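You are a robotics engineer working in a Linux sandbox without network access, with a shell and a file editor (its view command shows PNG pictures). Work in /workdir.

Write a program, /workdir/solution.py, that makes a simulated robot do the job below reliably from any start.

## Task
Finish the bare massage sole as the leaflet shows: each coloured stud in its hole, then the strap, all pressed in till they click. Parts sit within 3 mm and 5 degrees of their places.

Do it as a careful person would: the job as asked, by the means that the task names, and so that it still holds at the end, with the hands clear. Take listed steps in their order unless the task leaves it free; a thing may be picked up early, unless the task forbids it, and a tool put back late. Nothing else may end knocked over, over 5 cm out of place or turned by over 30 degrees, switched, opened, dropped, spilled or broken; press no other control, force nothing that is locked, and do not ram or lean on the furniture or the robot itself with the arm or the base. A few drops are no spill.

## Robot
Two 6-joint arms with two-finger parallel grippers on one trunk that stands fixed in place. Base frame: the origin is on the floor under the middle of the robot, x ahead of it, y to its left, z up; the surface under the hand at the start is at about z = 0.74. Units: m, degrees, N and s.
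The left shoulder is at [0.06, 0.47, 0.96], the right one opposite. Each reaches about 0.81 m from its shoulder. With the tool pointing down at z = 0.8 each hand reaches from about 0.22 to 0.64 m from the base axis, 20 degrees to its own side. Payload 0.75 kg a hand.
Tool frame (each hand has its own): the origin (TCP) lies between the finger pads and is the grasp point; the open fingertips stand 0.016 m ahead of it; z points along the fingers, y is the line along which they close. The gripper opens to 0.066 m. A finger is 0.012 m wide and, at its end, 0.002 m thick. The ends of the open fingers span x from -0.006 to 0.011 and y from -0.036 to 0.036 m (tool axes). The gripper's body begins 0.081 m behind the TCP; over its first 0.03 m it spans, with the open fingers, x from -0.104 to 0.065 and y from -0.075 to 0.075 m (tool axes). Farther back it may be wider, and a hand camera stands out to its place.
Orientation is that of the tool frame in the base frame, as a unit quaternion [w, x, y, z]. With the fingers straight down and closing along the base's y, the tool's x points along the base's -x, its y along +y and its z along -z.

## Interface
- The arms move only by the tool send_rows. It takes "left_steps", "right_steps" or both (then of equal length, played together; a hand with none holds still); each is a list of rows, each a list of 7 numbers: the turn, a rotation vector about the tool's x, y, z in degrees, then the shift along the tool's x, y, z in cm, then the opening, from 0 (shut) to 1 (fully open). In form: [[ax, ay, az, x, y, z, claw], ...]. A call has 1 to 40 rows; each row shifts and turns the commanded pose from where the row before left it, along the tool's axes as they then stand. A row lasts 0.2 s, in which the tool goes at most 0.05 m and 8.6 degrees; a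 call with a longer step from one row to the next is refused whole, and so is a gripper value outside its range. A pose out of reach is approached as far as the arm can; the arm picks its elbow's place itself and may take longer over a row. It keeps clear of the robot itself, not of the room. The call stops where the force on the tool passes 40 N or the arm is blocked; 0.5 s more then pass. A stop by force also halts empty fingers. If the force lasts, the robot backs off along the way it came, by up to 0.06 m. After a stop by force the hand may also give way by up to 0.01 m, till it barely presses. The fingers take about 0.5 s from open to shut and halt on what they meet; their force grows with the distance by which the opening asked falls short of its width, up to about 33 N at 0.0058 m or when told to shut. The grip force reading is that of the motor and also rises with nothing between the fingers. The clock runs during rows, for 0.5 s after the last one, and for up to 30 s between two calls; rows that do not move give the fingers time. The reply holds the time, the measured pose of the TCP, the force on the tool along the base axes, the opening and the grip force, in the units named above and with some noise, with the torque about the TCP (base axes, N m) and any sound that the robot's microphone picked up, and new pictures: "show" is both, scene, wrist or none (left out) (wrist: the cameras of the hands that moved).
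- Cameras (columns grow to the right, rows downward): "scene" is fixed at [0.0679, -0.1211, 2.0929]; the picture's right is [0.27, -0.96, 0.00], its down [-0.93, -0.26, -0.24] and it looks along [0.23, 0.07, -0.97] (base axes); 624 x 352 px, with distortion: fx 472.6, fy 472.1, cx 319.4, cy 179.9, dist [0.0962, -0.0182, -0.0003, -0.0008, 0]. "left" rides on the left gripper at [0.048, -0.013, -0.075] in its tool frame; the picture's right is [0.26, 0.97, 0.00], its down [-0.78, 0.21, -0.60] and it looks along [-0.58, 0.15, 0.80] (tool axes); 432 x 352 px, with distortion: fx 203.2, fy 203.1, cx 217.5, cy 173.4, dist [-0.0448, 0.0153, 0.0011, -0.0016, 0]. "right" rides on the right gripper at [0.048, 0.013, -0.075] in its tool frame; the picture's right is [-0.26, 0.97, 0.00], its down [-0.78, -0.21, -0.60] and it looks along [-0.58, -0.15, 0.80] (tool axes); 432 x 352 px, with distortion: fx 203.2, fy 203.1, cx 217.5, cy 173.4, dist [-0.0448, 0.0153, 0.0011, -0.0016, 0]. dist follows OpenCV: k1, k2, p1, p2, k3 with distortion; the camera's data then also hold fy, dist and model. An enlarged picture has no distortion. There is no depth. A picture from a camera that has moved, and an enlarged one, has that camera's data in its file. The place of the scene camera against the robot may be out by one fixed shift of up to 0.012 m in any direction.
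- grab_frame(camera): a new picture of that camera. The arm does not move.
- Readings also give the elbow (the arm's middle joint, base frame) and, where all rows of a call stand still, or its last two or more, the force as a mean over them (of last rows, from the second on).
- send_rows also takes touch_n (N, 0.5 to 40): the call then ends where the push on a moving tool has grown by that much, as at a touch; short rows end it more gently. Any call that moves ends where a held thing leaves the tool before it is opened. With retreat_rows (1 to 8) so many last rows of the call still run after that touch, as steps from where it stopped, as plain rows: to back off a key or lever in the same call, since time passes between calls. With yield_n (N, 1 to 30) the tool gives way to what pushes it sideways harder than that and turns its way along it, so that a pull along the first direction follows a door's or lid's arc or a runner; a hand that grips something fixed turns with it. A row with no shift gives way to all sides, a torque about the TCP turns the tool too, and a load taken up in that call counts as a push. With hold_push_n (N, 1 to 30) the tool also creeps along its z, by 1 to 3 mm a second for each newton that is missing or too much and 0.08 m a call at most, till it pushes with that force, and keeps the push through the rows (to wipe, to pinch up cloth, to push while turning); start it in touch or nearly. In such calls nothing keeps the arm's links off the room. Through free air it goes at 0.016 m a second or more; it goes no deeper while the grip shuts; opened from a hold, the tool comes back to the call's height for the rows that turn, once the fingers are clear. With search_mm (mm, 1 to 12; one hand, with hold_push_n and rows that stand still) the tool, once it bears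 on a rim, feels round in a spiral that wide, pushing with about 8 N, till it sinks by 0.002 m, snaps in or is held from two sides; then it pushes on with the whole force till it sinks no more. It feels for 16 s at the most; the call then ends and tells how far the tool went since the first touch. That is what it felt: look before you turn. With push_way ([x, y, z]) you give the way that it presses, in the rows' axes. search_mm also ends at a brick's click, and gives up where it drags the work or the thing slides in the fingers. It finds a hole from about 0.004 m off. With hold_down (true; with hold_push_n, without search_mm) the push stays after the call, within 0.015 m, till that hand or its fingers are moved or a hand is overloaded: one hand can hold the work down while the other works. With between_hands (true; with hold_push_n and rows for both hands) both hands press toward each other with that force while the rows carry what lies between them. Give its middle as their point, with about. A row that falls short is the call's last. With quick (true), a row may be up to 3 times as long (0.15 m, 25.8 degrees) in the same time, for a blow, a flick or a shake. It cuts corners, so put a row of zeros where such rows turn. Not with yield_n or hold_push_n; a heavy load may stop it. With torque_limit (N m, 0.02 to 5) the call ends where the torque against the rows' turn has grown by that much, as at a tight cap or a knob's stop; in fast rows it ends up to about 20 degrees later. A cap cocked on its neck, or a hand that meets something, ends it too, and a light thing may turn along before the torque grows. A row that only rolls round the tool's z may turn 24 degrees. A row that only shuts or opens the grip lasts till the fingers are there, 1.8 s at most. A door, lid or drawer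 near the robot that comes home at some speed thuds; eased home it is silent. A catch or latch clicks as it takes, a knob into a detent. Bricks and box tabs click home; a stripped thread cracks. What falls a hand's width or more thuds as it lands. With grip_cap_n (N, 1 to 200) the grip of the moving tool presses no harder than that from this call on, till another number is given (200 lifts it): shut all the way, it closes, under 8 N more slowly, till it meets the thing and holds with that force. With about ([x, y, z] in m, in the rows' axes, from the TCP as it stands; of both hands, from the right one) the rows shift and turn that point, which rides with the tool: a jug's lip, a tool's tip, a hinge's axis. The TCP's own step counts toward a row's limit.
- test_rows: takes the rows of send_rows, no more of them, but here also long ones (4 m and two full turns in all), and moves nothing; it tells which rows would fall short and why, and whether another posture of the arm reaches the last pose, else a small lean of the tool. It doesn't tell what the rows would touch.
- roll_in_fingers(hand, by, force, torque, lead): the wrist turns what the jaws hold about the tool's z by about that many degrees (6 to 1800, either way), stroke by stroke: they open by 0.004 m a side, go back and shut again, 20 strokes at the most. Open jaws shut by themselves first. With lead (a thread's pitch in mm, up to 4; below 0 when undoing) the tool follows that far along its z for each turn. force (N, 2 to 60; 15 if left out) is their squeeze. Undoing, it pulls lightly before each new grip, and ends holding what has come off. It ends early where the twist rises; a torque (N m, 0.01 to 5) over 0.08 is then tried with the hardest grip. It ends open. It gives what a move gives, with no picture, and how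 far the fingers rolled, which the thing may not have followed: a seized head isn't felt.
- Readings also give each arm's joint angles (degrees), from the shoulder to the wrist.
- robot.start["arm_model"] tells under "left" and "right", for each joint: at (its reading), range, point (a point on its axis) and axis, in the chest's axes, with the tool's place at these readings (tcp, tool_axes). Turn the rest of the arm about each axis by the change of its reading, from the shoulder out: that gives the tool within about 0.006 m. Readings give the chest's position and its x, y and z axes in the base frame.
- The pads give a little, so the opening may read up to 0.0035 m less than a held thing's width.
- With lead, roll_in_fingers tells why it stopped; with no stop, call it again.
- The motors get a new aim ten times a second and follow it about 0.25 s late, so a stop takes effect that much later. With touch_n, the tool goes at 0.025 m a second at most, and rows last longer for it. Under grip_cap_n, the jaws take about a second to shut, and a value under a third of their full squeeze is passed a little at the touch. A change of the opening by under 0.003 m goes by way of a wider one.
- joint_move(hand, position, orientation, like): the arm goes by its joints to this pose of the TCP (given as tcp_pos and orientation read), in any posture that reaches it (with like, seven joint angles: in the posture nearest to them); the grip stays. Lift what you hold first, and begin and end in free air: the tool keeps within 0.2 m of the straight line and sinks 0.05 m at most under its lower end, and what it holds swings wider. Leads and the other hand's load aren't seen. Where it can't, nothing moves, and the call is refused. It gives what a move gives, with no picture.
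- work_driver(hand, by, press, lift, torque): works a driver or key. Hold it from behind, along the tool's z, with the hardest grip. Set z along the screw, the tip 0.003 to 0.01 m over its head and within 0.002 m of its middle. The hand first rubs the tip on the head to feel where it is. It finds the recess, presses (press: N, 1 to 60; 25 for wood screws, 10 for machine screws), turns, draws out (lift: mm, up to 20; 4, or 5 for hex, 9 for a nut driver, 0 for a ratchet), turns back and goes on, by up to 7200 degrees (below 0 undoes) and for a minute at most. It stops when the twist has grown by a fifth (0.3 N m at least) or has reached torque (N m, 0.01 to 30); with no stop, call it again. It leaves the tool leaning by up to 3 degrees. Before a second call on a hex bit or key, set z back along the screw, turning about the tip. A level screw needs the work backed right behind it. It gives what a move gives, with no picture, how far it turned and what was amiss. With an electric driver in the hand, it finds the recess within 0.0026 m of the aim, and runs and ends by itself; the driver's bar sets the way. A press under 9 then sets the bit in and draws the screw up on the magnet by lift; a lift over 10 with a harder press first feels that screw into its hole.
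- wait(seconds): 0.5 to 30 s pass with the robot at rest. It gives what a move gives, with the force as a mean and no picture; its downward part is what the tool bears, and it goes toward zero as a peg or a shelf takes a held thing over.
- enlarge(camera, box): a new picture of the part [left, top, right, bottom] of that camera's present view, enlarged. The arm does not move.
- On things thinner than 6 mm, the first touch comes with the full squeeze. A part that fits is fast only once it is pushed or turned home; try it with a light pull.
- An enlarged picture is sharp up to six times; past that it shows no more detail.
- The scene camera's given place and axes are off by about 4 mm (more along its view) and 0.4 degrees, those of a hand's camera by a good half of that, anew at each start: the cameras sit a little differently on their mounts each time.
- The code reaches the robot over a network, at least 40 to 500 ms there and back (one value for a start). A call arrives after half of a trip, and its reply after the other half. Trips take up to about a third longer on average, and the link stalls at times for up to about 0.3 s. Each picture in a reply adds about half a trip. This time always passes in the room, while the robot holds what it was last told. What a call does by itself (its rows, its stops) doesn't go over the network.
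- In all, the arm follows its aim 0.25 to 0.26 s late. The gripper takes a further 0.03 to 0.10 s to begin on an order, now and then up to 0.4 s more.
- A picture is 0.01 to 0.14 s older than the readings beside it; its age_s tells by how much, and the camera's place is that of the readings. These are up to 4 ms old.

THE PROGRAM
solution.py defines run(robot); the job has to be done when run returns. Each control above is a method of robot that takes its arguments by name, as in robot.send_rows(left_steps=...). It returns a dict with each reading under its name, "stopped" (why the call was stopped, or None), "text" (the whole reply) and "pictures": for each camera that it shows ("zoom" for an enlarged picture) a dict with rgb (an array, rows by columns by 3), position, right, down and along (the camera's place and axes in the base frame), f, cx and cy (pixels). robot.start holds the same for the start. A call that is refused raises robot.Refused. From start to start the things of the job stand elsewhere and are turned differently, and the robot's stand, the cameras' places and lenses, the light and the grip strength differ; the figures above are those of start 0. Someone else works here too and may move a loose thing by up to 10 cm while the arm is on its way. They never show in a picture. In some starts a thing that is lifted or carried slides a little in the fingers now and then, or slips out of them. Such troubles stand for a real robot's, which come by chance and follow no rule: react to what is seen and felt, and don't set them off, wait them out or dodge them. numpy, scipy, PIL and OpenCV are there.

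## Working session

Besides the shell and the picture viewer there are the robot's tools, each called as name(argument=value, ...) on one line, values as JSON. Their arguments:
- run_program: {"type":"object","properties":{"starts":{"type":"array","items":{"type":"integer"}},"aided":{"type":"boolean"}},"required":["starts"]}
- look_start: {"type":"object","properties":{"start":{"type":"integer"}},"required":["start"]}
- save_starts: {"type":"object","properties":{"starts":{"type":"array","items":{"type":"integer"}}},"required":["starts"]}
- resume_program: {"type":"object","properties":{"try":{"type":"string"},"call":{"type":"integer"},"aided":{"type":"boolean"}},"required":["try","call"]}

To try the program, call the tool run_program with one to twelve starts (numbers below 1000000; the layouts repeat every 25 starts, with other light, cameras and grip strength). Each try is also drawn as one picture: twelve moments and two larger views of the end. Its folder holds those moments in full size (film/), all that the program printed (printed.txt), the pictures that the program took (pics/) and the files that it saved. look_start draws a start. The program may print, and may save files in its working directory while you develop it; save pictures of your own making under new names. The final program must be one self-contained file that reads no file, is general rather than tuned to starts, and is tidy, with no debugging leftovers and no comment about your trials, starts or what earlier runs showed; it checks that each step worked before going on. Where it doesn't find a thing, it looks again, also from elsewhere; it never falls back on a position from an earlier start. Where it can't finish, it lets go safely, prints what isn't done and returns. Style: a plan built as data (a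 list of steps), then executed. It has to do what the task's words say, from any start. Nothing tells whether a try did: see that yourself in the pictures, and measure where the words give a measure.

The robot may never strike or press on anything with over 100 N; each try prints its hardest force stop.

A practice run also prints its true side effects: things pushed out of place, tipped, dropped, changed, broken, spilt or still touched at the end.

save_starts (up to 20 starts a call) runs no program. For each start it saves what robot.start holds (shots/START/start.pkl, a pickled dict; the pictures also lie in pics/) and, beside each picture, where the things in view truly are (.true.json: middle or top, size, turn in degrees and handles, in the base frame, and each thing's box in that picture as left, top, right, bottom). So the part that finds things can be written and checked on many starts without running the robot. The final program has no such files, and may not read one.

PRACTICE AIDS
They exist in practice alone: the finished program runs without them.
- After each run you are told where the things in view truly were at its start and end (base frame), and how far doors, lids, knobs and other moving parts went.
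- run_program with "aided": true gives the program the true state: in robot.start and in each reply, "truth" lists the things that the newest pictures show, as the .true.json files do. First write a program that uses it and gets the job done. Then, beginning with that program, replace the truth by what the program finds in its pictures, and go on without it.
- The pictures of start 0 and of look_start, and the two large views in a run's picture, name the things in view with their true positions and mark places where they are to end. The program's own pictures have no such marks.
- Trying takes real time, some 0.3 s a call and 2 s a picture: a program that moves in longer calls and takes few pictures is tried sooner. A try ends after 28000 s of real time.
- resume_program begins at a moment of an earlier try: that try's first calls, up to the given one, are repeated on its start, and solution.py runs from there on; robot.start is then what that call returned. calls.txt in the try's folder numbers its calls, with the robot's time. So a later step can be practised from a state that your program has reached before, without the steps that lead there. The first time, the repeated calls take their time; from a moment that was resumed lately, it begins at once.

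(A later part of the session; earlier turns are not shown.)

View /workdir/v/a.png

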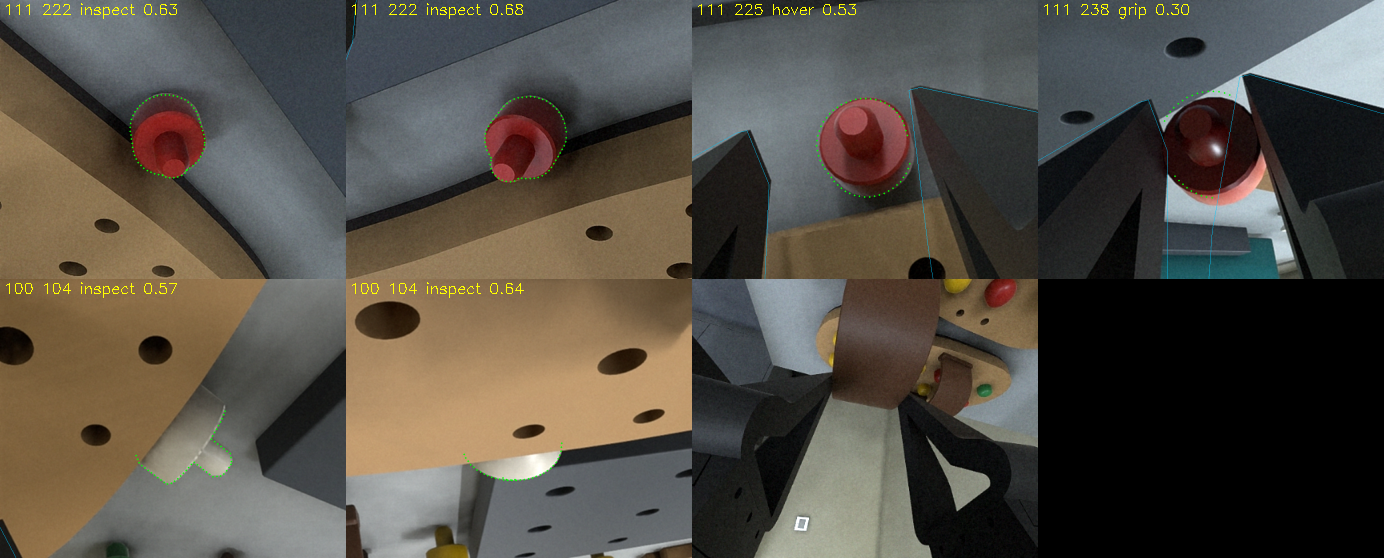

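```bash
cd /workdir && ls && wc -l src/*.py && cat build.sh && cat wrap.py && cat src/p0_head.py src/p1_arm.py
```

```text
__pycache__
a1.py
a2.py
a3.py
a4.py
a5.py
a6.py
b0.py
b1.py
b10.py
b11.py
b12.py
b13.py
b14.py
b15.py
b16.py
b17.py
b2.py
b3.py
b4.py
b5.py
b6.py
b7.py
b8.py
b9.py
build.sh
c1.py
c2.py
c23.pkl
c3.py
c4.py
c5.py
c6.py
c7.py
c8.py
cal.pkl
ctl.pkl
dev.py
dv.py
e1.py
e2.py
e3.py
e4.py
e5.py
e6.py
e7.py
e8.py
e9.py
ed.py
lib0.py
lib1.py
log.txt
m1.py
mont.py
pics
runs
shots
show.py
sol.py
solution.py
src
src_024
start0
strapD.pkl
sumlog.py
surv.py
tab.py
v
vf.py
wrap.py
x1.py
   86 src/p0_head.py
  252 src/p1_arm.py
  159 src/p2_view.py
  203 src/p3_holes.py
   78 src/p4_things.py
  130 src/p5_fit.py
  157 src/p6_bench.py
  121 src/p7_plan.py
  381 src/p8_job.py
 1567 total
#!/bin/bash
cd /workdir
if [ "$1" = final ]; then cat src/p*.py | grep -v '#D$' > solution.py; else cat src/p*.py "$@" wrap.py > solution.py; fi
python3 -m py_compile solution.py


# ======== dev recorder (not part of the final program)
import pickle as _pk, time as _time, sys as _sys, traceback as _tb
np.set_printoptions(suppress=True,precision=1,linewidth=220)
_LOG=open('log.txt','w')
class _Rec:
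    def __init__(s,robot):
        s._r=robot;s.start=robot.start;s.Refused=robot.Refused;s.f=open('rec.pkl','wb');s.n=0;s.last=robot.start;s.truth=robot.start.get('truth');s.t=0;s.put('start',{},robot.start)
    def put(s,name,kw,r):
        r=dict(r);r['pictures']={k:dict(p,rgb=cv2.imencode('.png',np.asarray(p['rgb']))[1]) for k,p in (r.get('pictures') or {}).items()}
        _pk.dump((name,kw,r),s.f);s.f.flush()
    def __getattr__(s,name):
        def call(**kw):
            r=getattr(s._r,name)(**kw);s.n+=1;s.last=r;s.put(name,kw,r);s.t=r.get('time_s',s.t)
            if r.get('pictures'): s.truth=r.get('truth')
            x=[l for l in r['text'].split('\n') if not l.startswith(('left_','right_','chest','time_s','left joints','right joints','stops so')) and 'times; it has' not in l and l]
            if x and name!='grab_frame': log('      TEXT',' | '.join(x)[:260])
            return r
        return call
_REC=None
def log(*a): print(f'[{_REC.n if _REC else 0}]',*a,file=_LOG,flush=True)
_run=run
def run(robot):
    global _REC
    _REC=_Rec(robot) if type(robot).__name__!='Replay' else robot;t=_time.time()
    try: _run(_REC)
    except BaseException: log(_tb.format_exc());raise
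    finally: log('real',round(_time.time()-t),'cpu',round(_time.process_time()))
def dump(tag,thing,evidence,extra=None):
    def ev(e):
        v=e.view;h=e.relief.heights if e.relief else None
        return dict(rgb=cv2.imencode('.png',np.uint8(v.rgb))[1],focal=v.focal,middle=v.middle,origin=v.origin,axes=v.axes,fingers=v.fingers,table=v.camera.table_colour,
                    heights=None if h is None else cv2.imencode('.png',np.uint16((h-TABLE)*1e4+.5))[1])
    th=lambda t:(t.kind,t.position,t.axes)
    if isinstance(extra,list): extra=[th(t) for t in extra]
    with open('fits.pkl','ab') as f: _pk.dump((tag,_REC.n,th(thing),[ev(e) for e in evidence],extra,_REC.truth),f)
def report(tag,fit,evidence,job):
    s=f'{tag} {fit.kind} {fit.position/MM} tilt {fit.tilt()/DEG:.1f} az {heading(fit.axes[:,0 if fit.kind=="strap" else 2])/DEG:.1f} like {[round(float(likeness(fit,[e])),2) for e in evidence]}'
    c=fit.position+fit.axes[:,2]*(.0325 if fit.kind=='strap' else -.0025)
    T=[t for t in (_REC.truth or []) if fit.kind in t['name']]
    if T:
        t=min(T,key=lambda t:norm(t['centre']-c));s+=f' | true-fit {(t["centre"]-c)/MM} tilt {t["tilt"]} yaw {t["yaw"]}'
    log(s)
"""Finish the massage slipper: twelve studs and then the strap, each pressed in till it clicks."""
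import functools
import itertools

import cv2
import numpy as np
from scipy import ndimage
from scipy.optimize import least_squares
from scipy.spatial import ConvexHull, cKDTree
from scipy.spatial.transform import Rotation

MM = 0.001
DEG = np.pi / 180
UP = np.array([0.0, 0.0, 1.0])
TABLE = 0.74

# The leaflet's steps. Places are in mm from the sole's middle, toward the toe and to the left.
PLAN = [
    ("white", (64, 0)), ("white", (-76, 0)),
    ("red", (100, 17)), ("red", (26, -18)), ("red", (-44, 19)),
    ("green", (100, -21)), ("green", (-10, 20)), ("green", (-44, -17)),
    ("yellow", (-107, 17)), ("yellow", (-107, -17)), ("yellow", (26, 18)), ("yellow", (-10, -18)),
    ("strap", (26, 0)),
]
STRAP_PEGS = np.array([(13, 42.5), (13, -42.5), (-13, 42.5), (-13, -42.5)]) * MM
SOLE_HOLES = np.vstack([np.array([place for _, place in PLAN[:-1]]) * MM,
                        STRAP_PEGS + np.array(PLAN[-1][1]) * MM])
SOLE_OUTLINE = np.array([
    (-136, 0), (-133, -14), (-125, -29), (-110, -40), (-90, -44), (-40, -45), (0, -50), (40, -54), (80, -56),
    (100, -54), (115, -47), (130, -34), (139, -14), (139, 4), (130, 24), (115, 39), (100, 47), (80, 53),
    (60, 55), (20, 55), (-40, 48), (-90, 46), (-110, 41), (-125, 29), (-133, 14)]) * MM
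RACK_OUTLINE = np.array([(-93, -70), (93, -70), (93, 70), (-93, 70)]) * MM
RACK_HOLES = np.array(list(itertools.product((-69, -23, 23, 69), (-46, 0, 46)))) * MM


class Setback(Exception):
    """A step did not work out; it may be tried again after a fresh look."""


# ---------------------------------------------------------------- geometry

def turn(vector):
    return Rotation.from_rotvec(vector).as_matrix()


def turn_of(matrix):
    return Rotation.from_matrix(matrix).as_rotvec()


def about(axis, angle):
    """Rotation about x, y or z (0, 1, 2); the angle may be an array."""
    i, j = (axis + 1) % 3, (axis + 2) % 3
    out = np.zeros(np.shape(angle) + (3, 3))
    out[..., axis, axis] = 1
    out[..., i, i] = out[..., j, j] = np.cos(angle)
    out[..., j, i] = np.sin(angle)
    out[..., i, j] = -np.sin(angle)
    return out


def norm(vector):
    return np.linalg.norm(vector, axis=-1)


def unit(vector):
    return vector / np.maximum(norm(vector), 1e-12)[..., None]


def heading(vector):
    return np.arctan2(vector[..., 1], vector[..., 0])


def wrapped(angle):
    return (angle + np.pi) % (2 * np.pi) - np.pi


def at_height(xy, z):
    xy = np.asarray(xy, float)[..., :2]
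    return np.concatenate([xy, np.full(xy.shape[:-1] + (1,), z)], -1)


def attitude(yaw, lean, bank=0.0):
    """Tool axes: fingers down, leant toward the heading yaw, then banked about that heading."""
    return about(2, yaw) @ about(0, bank) @ about(1, -lean) @ np.diag([-1.0, 1.0, -1.0])


# ---------------------------------------------------------------- arms

UPPER_ARM, FOREARM, HAND, ELBOW_BEND = np.hypot(0.3, 0.06), 0.3, 0.1998, np.arctan2(0.06, 0.3)
FULL_OPENING = 0.066
STIFFNESS = np.array([43, 265, 227, 10, 37, 10])  # of the joints, in N m a radian
# Sections of a finger in the tool frame, in mm: z, x from, x to, thickness.
FINGER = np.array([(15.5, -2.2, 8.4, 1.8), (-10, -8.3, 12.2, 12.4), (-45, -16.5, 24, 22), (-85, -24, 27, 24)])
# Hand camera, rail, second camera and wrist as boxes in the tool frame, in mm.
HAND_BOXES = [((34, -27, -108), (60, 27, -72)), ((34, -27, -108), (66, 27, -82)),
              ((-24, -76, -110), (30, 76, -84)), ((-105, -26, -150), (-20, 26, -90)),
              ((-35, -32, -210), (35, 32, -110))]


def finger_shapes(opening):
    z = 15.5 - np.array([0, 2, 4, 7, 10, 14, 19, 25, 32, 40, 50, 60, 70, 80, 90, 100])
    low, high, thickness = (np.interp(-z, -FINGER[:, 0], FINGER[:, k]) for k in (1, 2, 3))
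    finger = np.vstack([np.column_stack([x, y, z]) for x in (low, (low + high) / 2, high)
                        for y in (0 * z, thickness)]) * MM + (0, opening / 2, 0)
    return finger, finger * (1, -1, 1)


def box_skin(low, high):
    grid = np.array(list(itertools.product(*(np.linspace(a, b, 2 + (b - a) // 14) for a, b in zip(low, high)))))
    return grid[((grid == low) | (grid == high)).any(1)] * MM


HAND_SKIN = np.vstack([box_skin(*box) for box in HAND_BOXES])


def forward(joints, shoulder):
    q = np.moveaxis(joints, -1, 0)
    waist = about(2, q[0])
    upper, fore = waist @ about(1, q[1] + ELBOW_BEND), waist @ about(1, q[1] + q[2])
    axes = fore @ about(2, q[3]) @ about(1, q[4]) @ about(2, q[5])
    return shoulder + UPPER_ARM * upper[..., 2] + FOREARM * fore[..., 2] + HAND * axes[..., 2], axes


def inverse(position, axes, shoulder):
    wrist = position - HAND * axes[..., 2] - shoulder
    span = np.minimum(norm(wrist), 0.6)
    slope = np.arctan2(norm(wrist[..., :2]), wrist[..., 2])
    upper = slope - np.arccos((UPPER_ARM ** 2 + span ** 2 - FOREARM ** 2) / (2 * UPPER_ARM * span))
    fore = slope + np.arccos((FOREARM ** 2 + span ** 2 - UPPER_ARM ** 2) / (2 * FOREARM * span))
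    rest = about(1, -fore) @ about(2, -heading(wrist)) @ axes
    return np.stack([heading(wrist), upper - ELBOW_BEND, fore - upper + ELBOW_BEND,
                     np.arctan2(rest[..., 1, 2], rest[..., 0, 2]),
                     np.arccos(np.clip(rest[..., 2, 2], -1, 1)),
                     np.arctan2(rest[..., 2, 1], -rest[..., 2, 0])], -1)


class Arm:
    """One arm: its readings, the correction from read to true poses, and its moves."""

    def __init__(self, robot, side):
        self.robot, self.side, self.reply = robot, side, robot.start
        self.sign = 1 if side == "left" else -1
        self.shoulder = np.array([0.06, 0.47 * self.sign, 0.96])
        self.lens = np.array([0.0478, -0.0127 * self.sign, -0.075])
        self.lens_axes = about(2, -(90 + 14.87 * self.sign) * DEG) @ about(0, 36.65 * DEG) @ about(2, np.pi)
        # Six joint offsets, shift of the shoulder, shift of the camera, tilt of the camera.
        self.errors = np.zeros(14)
        self.friction = np.array([0.12, 0.9, 0.3, 0.1, 0.2, 0.1]) * DEG
        self.lead = np.zeros(6)  # how far each joint's command is ahead of its reading
        self.opening = FULL_OPENING
        self.parked = False
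        self.held, self.grip_width = None, 0.0
        self.clicks = 0
        self.table_colour = np.full(3, 90.0)
        self.whole = View(robot.start["pictures"][side], self)

    def reading(self, name):
        return self.reply[f"{self.side}_{name}"]

    def joints(self):
        axes = Rotation.from_quat(np.roll(self.reading("orientation"), -1)).as_matrix()
        return inverse(np.array(self.reading("tcp_pos")), axes, self.shoulder)

    def pose(self, joints=None):
        joints = self.joints() if joints is None else joints
        return forward(joints + self.errors[:6], self.shoulder + self.errors[6:9])

    def solve(self, position, axes):
        return inverse(position, axes, self.shoulder + self.errors[6:9]) - self.errors[:6]

    def bearing(self, point):
        return heading(point - self.shoulder)

    def mount(self):
        return self.lens + self.errors[9:12], turn([*self.errors[12:], 0]) @ self.lens_axes

    def correct_camera(self, position, axes):
        tool = axes @ self.lens_axes.T
        position, tool = self.pose(inverse(position - tool @ self.lens, tool, self.shoulder))
        lens, axes = self.mount()
        return position + tool @ lens, tool @ axes

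    def slack(self, joints):
        """How far each joint sags under the arm's weight, and how far friction holds it back."""
        stretch = norm(forward(joints, 0)[0][:2]) - 0.4
        return (np.array([0, 0.4 + 3.2 * stretch, -0.2, 0, 0.25, 0]) * DEG,
                self.friction + np.array([0, 1.3 * stretch, 0, 0, 0, 0]) * DEG)

    def learn_friction(self):
        """Rock all joints to and fro, and see by how much each falls short."""
        for number in range(7):
            way = (-1) ** number * np.array([1, -1, -1, 1, 1, -1])
            station = self.joints() + 2 * DEG * way
            self.follow([(station, 0.012)])
            log('      rock', (station - self.joints()) * way / DEG * 100)  #D
            if number:
                self.friction = self.friction + (station - self.joints()) * way / 2 / number
        self.friction = np.maximum(self.friction - 0.03 * DEG, 0)
        log('friction', self.side, self.friction / DEG * 100)  #D

    def call(self, control, **arguments):
        reply = getattr(self.robot, control)(**arguments)
        self.clicks += "snap" in str(reply.get("heard"))
        return reply

    def send(self, rows, **options):
        """Play rows. Only a call that feels for something may end early."""
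        rows = [[*map(float, row), float(self.opening / FULL_OPENING)] for row in rows]
        self.parked = False
        for first in range(0, len(rows), 40):
            self.reply = self.call("send_rows", **{self.side + "_steps": rows[first:first + 40]}, **options)
            if self.reply["stopped"]:
                self.lead = np.zeros(6)
                break
        if self.held and self.reading("width") < self.grip_width / 2:
            self.held = None
            raise Setback("the part slipped out of the fingers")
        if self.reply["stopped"] and not options:
            raise Setback(self.reply["stopped"])

    def rows_along(self, aims):
        positions, axes = forward(np.array(aims), self.shoulder)
        back = axes[:-1].transpose(0, 2, 1)
        shifts = np.einsum("nij,nj->ni", back, np.diff(positions, axis=0))
        return np.hstack([turn_of(back @ axes[1:]) / DEG, shifts * 100])

    def follow(self, legs, **options):
        """Go through (joint readings, metres a row) legs, aiming past each by what sag and friction take."""
        here, rows = self.joints(), []
        for station, pace in legs:
            way = np.clip((station - here) / (0.04 * DEG), -1, 1)
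            start, end = (friction * way - sag for sag, friction in map(self.slack, (here, station)))
            for count in itertools.count(1):
                leg = self.rows_along(np.linspace(here + start, station + end, count + 1))
                if norm(leg[:, :3]).max() < 8 and norm(leg[:, 3:]).max() < pace * 100:
                    break
            rows += [*self.rows_along([here + self.lead, here + start]), *leg]
            here, self.lead = station, end
        self.send(rows + [np.zeros(6)], **options)
        if options and not self.reply["stopped"]:
            self.lead = self.lead + here - self.joints()

    def move(self, position, axes, pace=0.006, **options):
        self.follow([(self.solve(position, axes), pace)], **options)

    def rise(self, height):
        position, axes = self.pose()
        self.move(position + height * UP, axes)

    def set_opening(self, opening):
        self.opening = min(opening, FULL_OPENING)
        self.send(np.zeros((2, 6)))

    def lower(self, position, axes, beside, above):
        """Come down onto a pose in ever shorter steps, till the hand is no farther beside and above it than this."""
        for _ in range(9):
            error = self.pose()[0] - position
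            log('      lower', error / MM, turn_of(self.pose()[1] @ axes.T) / DEG, self.reading('ft_force'))  #D
            if error[2] < above and norm(error[:2]) < beside or error[2] < -0.3 * MM:
                break
            height = error[2] * (0.25 if norm(error[:2]) < 1.5 * beside + 0.08 * error[2] else 0.6) - 0.2 * MM
            joints = self.solve(position + max(height, 0) * UP, axes)
            joints[1] = max(joints[1], self.joints()[1] + 0.04 * DEG)  # the shoulder has too much friction to turn back
            self.follow([(joints, 0.006)])

    def sink(self, position, axes):
        """Go gently down to a pose and a little past it; gives how far above it the hand has stayed."""
        self.move(position - 2 * MM * UP, axes, 0.003, touch_n=7)
        log('    sunk', (self.pose()[0] - position) / MM, self.reading('ft_force'))  #D
        return self.pose()[0][2] - position[2]

    def press(self, force):
        """Push straight down till the force has grown by that much, aiming past where each joint will give way."""
        joints = self.joints()
        give = -slopes(lambda q: forward(q, 0)[0][2], joints) / STIFFNESS
        self.follow([(joints + (1.5 * force + 5) * give, 0.003)], touch_n=force)

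    def feel_for_hole(self):
        down = forward(self.joints(), 0)[1].T @ -UP
        self.send(np.zeros((5, 6)), hold_push_n=8, search_mm=4, push_way=down.tolist())
        if not self.reply["stopped"]:
            self.press(3)  # a touch sets the command back to where the hand is

    def rest_pose(self):
        return self.shoulder + (0, -0.25 * self.sign, 0.02), attitude(-self.sign * np.pi / 2, 0.0)

    def strain(self, position, axes):
        """How awkward poses are for this arm; infinite where it cannot take them."""
        q = self.solve(position, axes) / DEG
        shoulder, elbow, pitch, rolls = q[..., 1], q[..., 2], q[..., 4], abs(q[..., [3, 5]])
        cost = ((np.maximum(shoulder - 55, 0) / 8) ** 2 + (np.maximum(52 - elbow, 0) / 12) ** 2
                + (np.maximum(28 - pitch, 0) / 10) ** 2 + ((rolls / 130) ** 2).sum(-1))
        possible = (shoulder < 71) & (elbow > 31) & (pitch > 13) & (pitch < 120) & (rolls.max(-1) < 166)
        return np.where(possible, cost, np.inf)

    def view(self, picture):
        """The view from the hand, with the outlines of the fingers in it."""
        view = View(picture, self)
        position, axes = self.pose_in(view)
        view.fingers = [position + finger @ axes.T for finger in finger_shapes(self.reading("width"))]
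        return view

    def pose_in(self, view):
        """The pose of the tool at the moment of a picture."""
        lens, axes = self.mount()
        return view.origin - view.axes @ axes.T @ lens, view.axes @ axes.T

    def pose_for(self, goal):
        """The pose of the hand that brings what it holds into the goal pose."""
        axes = goal.axes @ self.held.axes.T
        return goal.position - axes @ self.held.position, axes

    def skin(self):
        load = [part[::3] for part in self.held.parts()] if self.held else []
        return np.vstack([HAND_SKIN, *finger_shapes(max(self.opening, self.reading("width"))), *load])

    def in_sight(self, points):
        """Which points of the tool frame the camera sees past the fingers and what they hold."""
        view, (position, axes) = self.whole, self.pose_in(self.whole)
        parts = [position + part @ axes.T for part in (*finger_shapes(self.grip_width), *self.held.parts())]
        pixels = view.project(position + points @ axes.T)
        return (view.margin(pixels) > 16) & (sample(cv2.dilate(view.silhouette(parts), disc(25)), pixels) == 0)

    def look(self):
        self.whole = self.view(self.call("grab_frame", camera=self.side)["pictures"][self.side])
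        return self.whole

    def look_closely(self, point, radius):
        position, tool = self.pose()
        lens, axes = self.mount()
        local = ((point - position) @ tool - lens) @ axes
        size = self.whole.size
        half = size / 2 * np.clip(2 * radius * norm(local) / local[2] ** 2 * self.whole.focal[1] / size[1], 1 / 6, 0.98)
        middle = np.clip(local[:2] / local[2] * self.whole.focal + self.whole.middle, half, size - half)
        box = [int(round(v)) for v in (*(middle - half), *(middle + half))]
        return self.view(self.call("enlarge", camera=self.side, box=box)["pictures"]["zoom"])
```

```bash
cd /workdir && cat src/p8_job.py
```

```text
# ---------------------------------------------------------------- the job

# Views of the holes for calibration: share of the way from rack to sole, mm ahead, yaw and lean of the hand.
CALIBRATION_VIEWS = [(0.6, 0, 150, -20), (0.0, -40, 0, 10), (0.3, 30, 70, 0), (0.7, -40, -70, 0),
                     (1.0, 50, 0, 30), (0.3, 0, -50, 32), (0.7, 0, 50, 32), (0.0, 50, 0, 32)]
# Where in the tool frame a stud can be looked at, in mm.
VIEWING_SPOTS = np.array([(-45, 0, 55), (-10, 0, 70), (-70, 0, 90)])
ATTEMPTS = 8


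class Job:
    def __init__(self, robot):
        self.arms = [Arm(robot, side) for side in ("left", "right")]
        self.scene, self.bench = SceneCamera(robot), Bench()
        self.mishaps = Setback, robot.Refused
        self.upset = False
        self.misgivings = []  # (part, added cost) for the parts that gave trouble

    # ------------------------------------------------------------ moving about

    def carry(self, arm, position, axes, descent=0.0):
        """Up, over and down to a pose, no higher than the things on the way call for."""
        relief, ends = self.bench.relief(), [arm.pose(), (position + descent * UP, axes)]
        for level in np.arange(TABLE + 0.04, TABLE + 0.3, 0.01):
            stations = [arm.solve(at_height(point, max(point[2], level)), frame) for point, frame in ends]
            if relief.headroom(*arm.pose(np.linspace(*stations, 40)), arm.skin(), self.bench.sole.top).min() > 0.016:
                break
        log('    carry', arm.side, position / MM, 'level', round(level, 2), 'q', arm.solve(position, axes) / DEG)  #D
        arm.follow([(stations[0], 0.012), (stations[1], 0.03), (arm.solve(position, axes), 0.012)])

    def park(self, arm):
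        if not arm.parked:
            self.carry(arm, *arm.rest_pose())
            arm.parked = True

    def travel(self, arm, position, axes, descent=0.0):
        for other in self.arms:
            if other is not arm:
                self.park(other)
        self.carry(arm, position, axes, descent)

    def withdraw(self):
        """Put down what is held and take both hands out of the way."""
        for arm in self.arms:
            if arm.held:
                self.set_aside(arm)
        for arm in self.arms:
            self.park(arm)

    # ------------------------------------------------------------ looking

    def glance(self, arm, focus, yaw, lean, distance):
        """Look at a point of the table from about that pose, or from the nearest one that is safe."""
        relief, axes = self.bench.relief(), attitude(arm.bearing(focus) + yaw * DEG, lean * DEG)
        position = focus - axes @ (-0.03, 0, distance)
        arm.opening = FULL_OPENING
        for _ in range(40):
            if arm.strain(position, axes) > 4:
                position = position + 0.01 * unit(at_height(arm.shoulder - position, 0))
            elif relief.headroom(position[None], axes[None], arm.skin())[0] < 0.04:
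                position = position + 0.01 * UP
            else:
                self.travel(arm, position, axes)
                yield arm.look()
                break

    def look_around(self):
        """Views of the whole table from the hands, for what the scene camera does not show."""
        for arm in self.arms:
            for x, y in ((0.4, 0.22), (0.3, 0.05), (0.5, 0.02), (0.56, 0.2)):
                yield from self.glance(arm, np.array([x, y * arm.sign, TABLE]), 0, -15, 0.16)

    def survey(self):
        """Find sole, rack, loose parts and obstacles afresh."""
        self.withdraw()
        bench, tiles = self.bench, self.scene.tiles()
        for plate in (bench.rack, bench.sole):
            if not plate.search(tiles) and not any(plate.search([view]) for view in self.look_around()):
                raise Setback("the sole or the rack is not to be seen")
        bench.learn_table_colour(tiles)
        top = Overhead(tiles, TABLE + PEG_TIP)
        bench.map_clutter(top)
        bench.loose = bench.spot_parts(top)
        log('survey', bench.sole.place / [MM, MM, DEG], bench.rack.place / [MM, MM, DEG], [(t.kind, *(t.position / MM).round().astype(int).tolist()) for t in bench.loose])  #D
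        self.upset = False
        return tiles

    def calibration_views(self, arm):
        for share, ahead, yaw, lean in CALIBRATION_VIEWS:
            rack, sole = (plate.points(np.array([ahead * MM, 0])) for plate in (self.bench.rack, self.bench.sole))
            yield from self.glance(arm, rack + share * (sole - rack), yaw, lean, 0.11)

    def calibrate(self):
        """Look at the holes from many sides, to learn how far the arms' readings and the cameras are off."""
        for arm in self.arms:
            if not self.upset:
                arm.learn_friction()
        self.survey()
        before = self.bench.sole.holes()
        views = [list(self.calibration_views(arm)) for arm in self.arms]
        tiles = self.survey()
        if norm(self.bench.sole.holes() - before).max() > 2 * MM:
            raise Setback("the sole has been moved")
        calibration = Calibration([self.bench.sole, self.bench.rack])
        for arm, own in zip(self.arms, views):
            arm.errors = np.zeros(14)
            if calibration.add_arm(arm, own) < 4:
                arm.errors = np.zeros(14)
                raise Setback(f"the {arm.side} camera did not make out the holes")
        calibration.finish(self.arms, self.scene, tiles)
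        log('cal', ' '.join(f'{len(k)}:{np.sqrt(((v.project(calibration.holes()[k])-p)**2).mean()):.2f}' for v, k, p in calibration.sightings))  #D
        for own in views:
            for view in own:
                view.update()
            self.bench.learn_table_colour(own)
        self.survey()

    def viewpoint(self, arm, thing, relief, earlier):
        """A pose from which the hand's camera sees the thing aslant, unhidden and from a new side."""
        target = thing.middle()
        yaw, lean, spot = (values.ravel() for values in np.mgrid[-180:180:12, 0:50:8, :len(VIEWING_SPOTS)])
        axes = attitude(yaw * DEG, lean * DEG)
        positions = target - np.einsum("nij,nj->ni", axes, VIEWING_SPOTS[spot] * MM + (thing.radius() - 0.015) * UP)
        eyes = positions + axes @ arm.lens
        sights = unit(eyes - target)
        points = np.vstack(thing.parts())
        cost = arm.strain(positions, axes) / 2 + ((np.arccos(sights[:, 2]) / DEG - 50) / 15) ** 2 + (spot == 2)
        cost += 15 * relief.hides(points[::len(points) // 20], eyes[:, None]).mean(1)
        for view in earlier:
            cost += 12 * np.maximum(sights @ unit(view.origin - target) - 0.55, 0)
        cost[self.bench.relief().headroom(positions, axes, arm.skin()) < 0.018] = np.inf
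        if not np.isfinite(cost.min()):
            raise Setback(f"the {thing.kind} part cannot be looked at")
        return positions[cost.argmin()], axes[cost.argmin()]

    def guesses(self, thing):
        """The poses in which a part may have come to rest about here."""
        plates = [plate for plate in (self.bench.sole, self.bench.rack) if plate.depth_inside(thing.position) > -0.01]
        floors = [at_height(thing.position, level) for level in [TABLE] + [plate.top for plate in plates]]
        if thing.kind == "strap":
            return [resting("strap", floor, 0.0, heading(thing.axes[:, 0]) + yaw * DEG) for yaw in range(-15, 16, 3)
                    for floor in floors + [floor - STRAP_PEG * UP for floor in floors[1:]]]
        poses = [(0, 0), (180, 0), *itertools.product((50, 90, 115, 140, 163), range(0, 360, 30))]
        return ([resting(thing.kind, floor, tilt * DEG, yaw * DEG) for floor in floors for tilt, yaw in poses]
                + [Thing(thing.kind, floor + HEAD_FOOT * UP) for floor in floors[1:]])

    def inspect(self, arm, thing):
        """Find the exact pose of a loose part from two sides."""
        relief, evidence = self.bench.relief(without=thing), []
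        arm.opening = FULL_OPENING
        for _ in range(2):
            self.travel(arm, *self.viewpoint(arm, thing, relief, [e.view for e in evidence]))
            evidence.append(Evidence(arm.look_closely(thing.middle(), thing.radius() + 0.018), thing, relief))
        dump('inspect', thing, evidence, self.guesses(thing))  #D
        fit = best_fit(self.guesses(thing), grid(13), evidence, doubt_of((3, 3, 1), 3 if thing.kind == "strap" else 15))
        report('  inspect', fit, evidence, self)  #D
        if min(likeness(fit, [e]) for e in evidence) < 0.2 or likeness(fit, evidence) < 0.33:
            self.misgivings.append((thing, HOPELESS))
            raise Setback(f"there is no {thing.kind} part where it was expected")
        thing.position, thing.axes = fit.position, fit.axes
        if fit.tilt() < 8 * DEG:
            thing.axes = turn(np.cross(fit.axes[:, 2], UP)) @ fit.axes

    def check_grip(self, arm):
        """See how the part sits in the fingers now; tells if it could be made out."""
        view = arm.look_closely(arm.held.carried_by(*arm.pose()).middle(), arm.held.radius() + 0.01)
        position, axes = arm.pose_in(view)
        thing = arm.held.carried_by(position, axes)
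        evidence = [Evidence(view, thing)]
        dump('grip', thing, evidence, (position, axes))  #D
        fit = fit_in_fingers(thing, evidence, axes)
        report('  grip', fit, evidence, self)  #D
        log('    moved in hand', (fit.position - thing.position) @ axes / MM, turn_of(fit.axes @ thing.axes.T) @ axes / DEG, 'w', arm.reading('width'), arm.reading('grasp_force'))  #D
        if likeness(fit, evidence) < 0.2:
            return False
        arm.held = fit.seen_from(position, axes)
        return True

    def sight_sole(self, arm, goal):
        """Make sure of the sole's place, from a spot near the goal where the full hand leaves holes in view."""
        sole, relief = self.bench.sole, self.bench.relief()
        position, axes = arm.pose_for(goal)
        positions = position + np.vstack([grid(100, 20) + height * UP for height in (0.05, 0.08, 0.11)])
        holes, eyes = sole.open_holes(), (positions + axes @ arm.lens)[:, None]
        seen = (arm.in_sight((holes - positions[:, None]) @ axes) & ~relief.hides(holes, eyes, 6)
                & (unit(eyes - holes)[..., 2] > 0.5))
        cost = (arm.strain(positions, axes) / 2 + norm(positions - position) / 0.04 - 2 * np.minimum(seen.sum(1), 5)
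                - 2 * seen[:, norm(holes - goal.position).argmin()])
        cost[relief.headroom(positions, axes[None], arm.skin()) < 0.018] = np.inf
        log('    outlook', (positions[cost.argmin()] - position) / MM, seen[cost.argmin()].sum())  #D
        if not np.isfinite(cost.min()):
            raise Setback("the sole cannot be looked at")
        self.travel(arm, positions[cost.argmin()], axes)
        if not sole.correct(arm.look(), goal.position, max(3, int(0.7 * seen[cost.argmin()].sum())), 5 * MM):
            raise Setback("the sole is not where it was")

    # ------------------------------------------------------------ handling

    def pick(self, route, thing):
        arm = route.arm
        arm.opening = opening_for(route.width)
        self.travel(arm, route.position + 0.028 * UP, route.axes, 0.015)
        evidence = [Evidence(arm.look_closely(thing.middle(), thing.radius() + 0.012), thing, route.relief)]
        dump('hover', thing, evidence)  #D
        fit = best_fit([thing], grid(4), evidence, doubt_of((2, 2, 0.3), 0.5))
        report('  hover', fit, evidence, self)  #D
        log('    shift', (fit.position - thing.position) / MM)  #D
        if likeness(fit, evidence) < 0.2:
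            raise Setback(f"the {thing.kind} part is no longer where it was")
        arm.lower(route.position + fit.position - thing.position, route.axes, 1.0 * MM, 0.8 * MM)
        arm.set_opening(0)
        arm.grip_width = arm.reading("width")
        if abs(arm.grip_width + MM - route.width) > 3 * MM:
            self.let_go(arm, route.width)
            raise Setback(f"the fingers did not close on the {thing.kind} part")
        arm.held = Thing(thing.kind, fit.seen_from(*arm.pose()).position, route.held.axes)
        arm.held.position[1] = route.held.position[1]
        log('    closed', (arm.held.position - route.held.position) / MM, 'w', arm.reading('width'), arm.reading('grasp_force'))  #D
        self.bench.loose.remove(thing)

    def let_go(self, arm, width):
        arm.held = None
        arm.set_opening(opening_for(width))
        before = arm.pose()[0]  #D
        arm.rise(0.03)
        log('    risen', (arm.pose()[0] - before) / MM, arm.reading('ft_force'))  #D

    def put(self, arm, goal, plate):
        """Set the held part down on the rack, or into the sole and press it home; gives its pose."""
        final, sunk = plate is self.bench.sole, max(plate.top - goal.lowest(), 0)
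        local = goal.seen_from(*plate.frame())
        for _ in range(3):
            if final:
                self.sight_sole(arm, goal)
            position, axes = arm.pose_for(local.carried_by(*plate.frame()))
            self.travel(arm, position + (sunk + 0.02) * UP, axes, 0.015)
            made_out = self.check_grip(arm)
            if sunk > MM:
                plate.correct(arm.look(), goal.position, 1, 0.8 * MM)
            goal = local.carried_by(*plate.frame())
            if final and (not made_out or self.awkwardness(arm, *arm.pose_for(goal)) > self.awkwardness(arm, position, axes) + 30):
                raise Setback(f"the {goal.kind} part has slid in the fingers")
            position, axes = arm.pose_for(goal)
            log('    put lean', round(np.arccos(-axes[2, 2]) / DEG))  #D
            arm.lower(position + (sunk + 1.5 * MM) * UP, axes, 0.7 * MM, 2 * MM)
            short = arm.sink(position, axes)
            if short > 4 * MM and sunk > MM:
                arm.feel_for_hole()
                short = arm.pose()[0][2] - position[2]
                log('    felt', (arm.pose()[0] - position) / MM, arm.reading('ft_force'))  #D
            if short < 5 * MM or sunk < MM:
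                break
        if final:
            if short > 5 * MM:
                raise Setback(f"the {goal.kind} part does not go in")
            arm.press(15)
            log('    pushed', (arm.pose()[0] - position) / MM, arm.reading('ft_force'), arm.reply.get('heard'))  #D
        self.let_go(arm, arm.grip_width + MM)
        return goal

    def awkwardness(self, arm, position, axes):
        crowding = self.bench.relief().crowding(position[None], axes[None], opening_for(arm.grip_width))
        return arm.strain(position, axes) + crowding[0]

    def set_aside(self, arm):
        relief, kind = self.bench.relief(), arm.held.kind
        hand = Thing(kind, np.zeros(3)).seen_from(arm.held.position, arm.held.axes)
        grips = Grips([(hand.position, hand.axes, arm.grip_width, 0)])
        ways = [Handling(pose, grips, [arm], relief) for pose in stopovers(kind, self.bench.rack, relief)]
        if not ways:
            raise Setback("there is no room on the rack")
        best = min(ways, key=lambda way: way.costs[0, 0])
        self.bench.loose.append(self.put(arm, arm.held.carried_by(best.positions[0, 0], best.axes[0, 0]), self.bench.rack))

    def press_home(self, arm, thing):
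        """Press a part that stands in its place with the fingertips, harder each time, till it clicks."""
        top = thing.position + thing.axes[:, 2] * (STRAP_TOP if thing.kind == "strap" else HEAD_TOP)
        presses = Grips(fingertip_presses())
        ways = Handling(Thing("top", top), presses, [arm], self.bench.relief(without=thing))
        best = 0, (ways.costs[0] + presses.pushing).argmin()
        position, axes, clicks = ways.positions[best], ways.axes[best], arm.clicks
        arm.opening = 2 * MM
        self.travel(arm, position + 0.02 * UP, axes, 0.015)
        arm.lower(position + 2 * MM * UP, axes, 1.0 * MM, 2 * MM)
        for force in (15, 22, 29):
            arm.sink(position, axes)
            arm.press(force)
            log('    tipped', force, (arm.pose()[0] - position) / MM, arm.reading('ft_force'), arm.reply.get('heard'))  #D
            if arm.clicks > clicks:
                break
        self.bench.loose.remove(thing)
        arm.rise(0.03)

    # ------------------------------------------------------------ steps

    def choose(self, step):
        """The loose part that is best taken for a step, and the arm to look at it with."""
        bench = self.bench

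        def rate(thing):
            route = Route(thing, bench.seat(step), self.arms, bench)
            doubts = sum(cost for other, cost in self.misgivings
                         if other.kind == thing.kind and norm(other.position - thing.position) < 6 * MM)
            in_the_way = bench.sole.depth_inside(thing.position) > 0
            return doubts + (-1 if in_the_way else min(route.cost, HOPELESS - 1)), route.arm, thing

        rated = [rate(thing) for thing in bench.loose if thing.kind == step[0]]
        views = self.look_around()
        while all(entry[0] >= HOPELESS - 1 for entry in rated) and (view := next(views, None)):
            for thing in bench.spot_parts(Overhead([view], TABLE + PEG_TIP)):
                new = all(norm(thing.position - other.position) > 6 * MM for _, _, other in rated)
                if thing.kind == step[0] and new and unit(view.origin - thing.position)[2] > 0.6:
                    bench.loose.append(thing)
                    rated.append(rate(thing))
        log('  rated', [(round(c, 1), *(t.position / MM).round().astype(int).tolist()) for c, _, t in rated])  #D
        if not rated:
            raise Setback(f"no {step[0]} part is to be seen")
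        return min(rated, key=lambda entry: entry[0])[1:]

    def fit(self, step):
        """Bring a part to its seat, with as many stops on the rack as it takes, and press it in."""
        bench, clicks = self.bench, self.clicks()
        arm, thing = self.choose(step)
        self.misgivings.append((thing.changed(0), 10))
        for _ in range(5):
            self.inspect(arm, thing)
            seat = bench.seat(step)
            if norm(thing.position - seat.position) < 4 * MM and thing.tilt() < 12 * DEG:
                return self.press_home(arm, thing)
            route = Route(thing, seat, self.arms, bench)
            log('  route', round(route.cost, 1), route.arm.side, 'lean', round(np.arccos(-route.axes[2, 2]) / DEG), 'to', route.direct, route.goal.position / MM, round(route.goal.tilt() / DEG))  #D
            if route.cost > HOPELESS:
                raise Setback(f"the {thing.kind} part cannot be gripped where it lies")
            self.pick(route, thing)
            thing = self.put(route.arm, route.goal, bench.sole if route.direct else bench.rack)
            if route.direct:
                break
            bench.loose.append(thing)
            arm = Route(thing, seat, self.arms, bench).arm
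        if self.clicks() == clicks:
            raise Setback(f"the {thing.kind} part has not clicked")

    def clicks(self):
        return sum(arm.clicks for arm in self.arms)

    def attempt(self, action, *arguments):
        try:
            action(*arguments)
            return True
        except self.mishaps as mishap:
            log('SETBACK', mishap)  #D
            print(f"Setback: {mishap}")
            self.upset = True
            return False

    def complete(self, step):
        """Work at a step till its part has clicked; gives what is amiss otherwise."""
        clicks = self.clicks()
        log('STEP', step)  #D
        for _ in range(ATTEMPTS):
            pressed = (not self.upset or self.attempt(self.survey)) and self.attempt(self.fit, step)
            if pressed or self.clicks() > clicks:
                self.bench.note_fitted(step)
                return None if self.clicks() > clicks else "it is in its place, but did not click"
        return "it could not be put in"


def run(robot):
    job = Job(robot)
    amiss = dict.fromkeys(PLAN, "it was not begun")
    if any(job.attempt(job.calibrate) for _ in range(3)):
        for step in PLAN:
            if step[0] != "strap" or len(job.bench.fitted) == len(PLAN) - 1:
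                amiss[step] = job.complete(step)
    any(job.attempt(job.withdraw) for _ in range(3))
    job.attempt(job.survey)  #D
    for (kind, place), fault in amiss.items():
        if fault:
            print(f"Not done: the {kind} part at {place} mm from the sole's middle; {fault}.")
    if not any(amiss.values()):
        print("All twelve studs and the strap have clicked home.")
```

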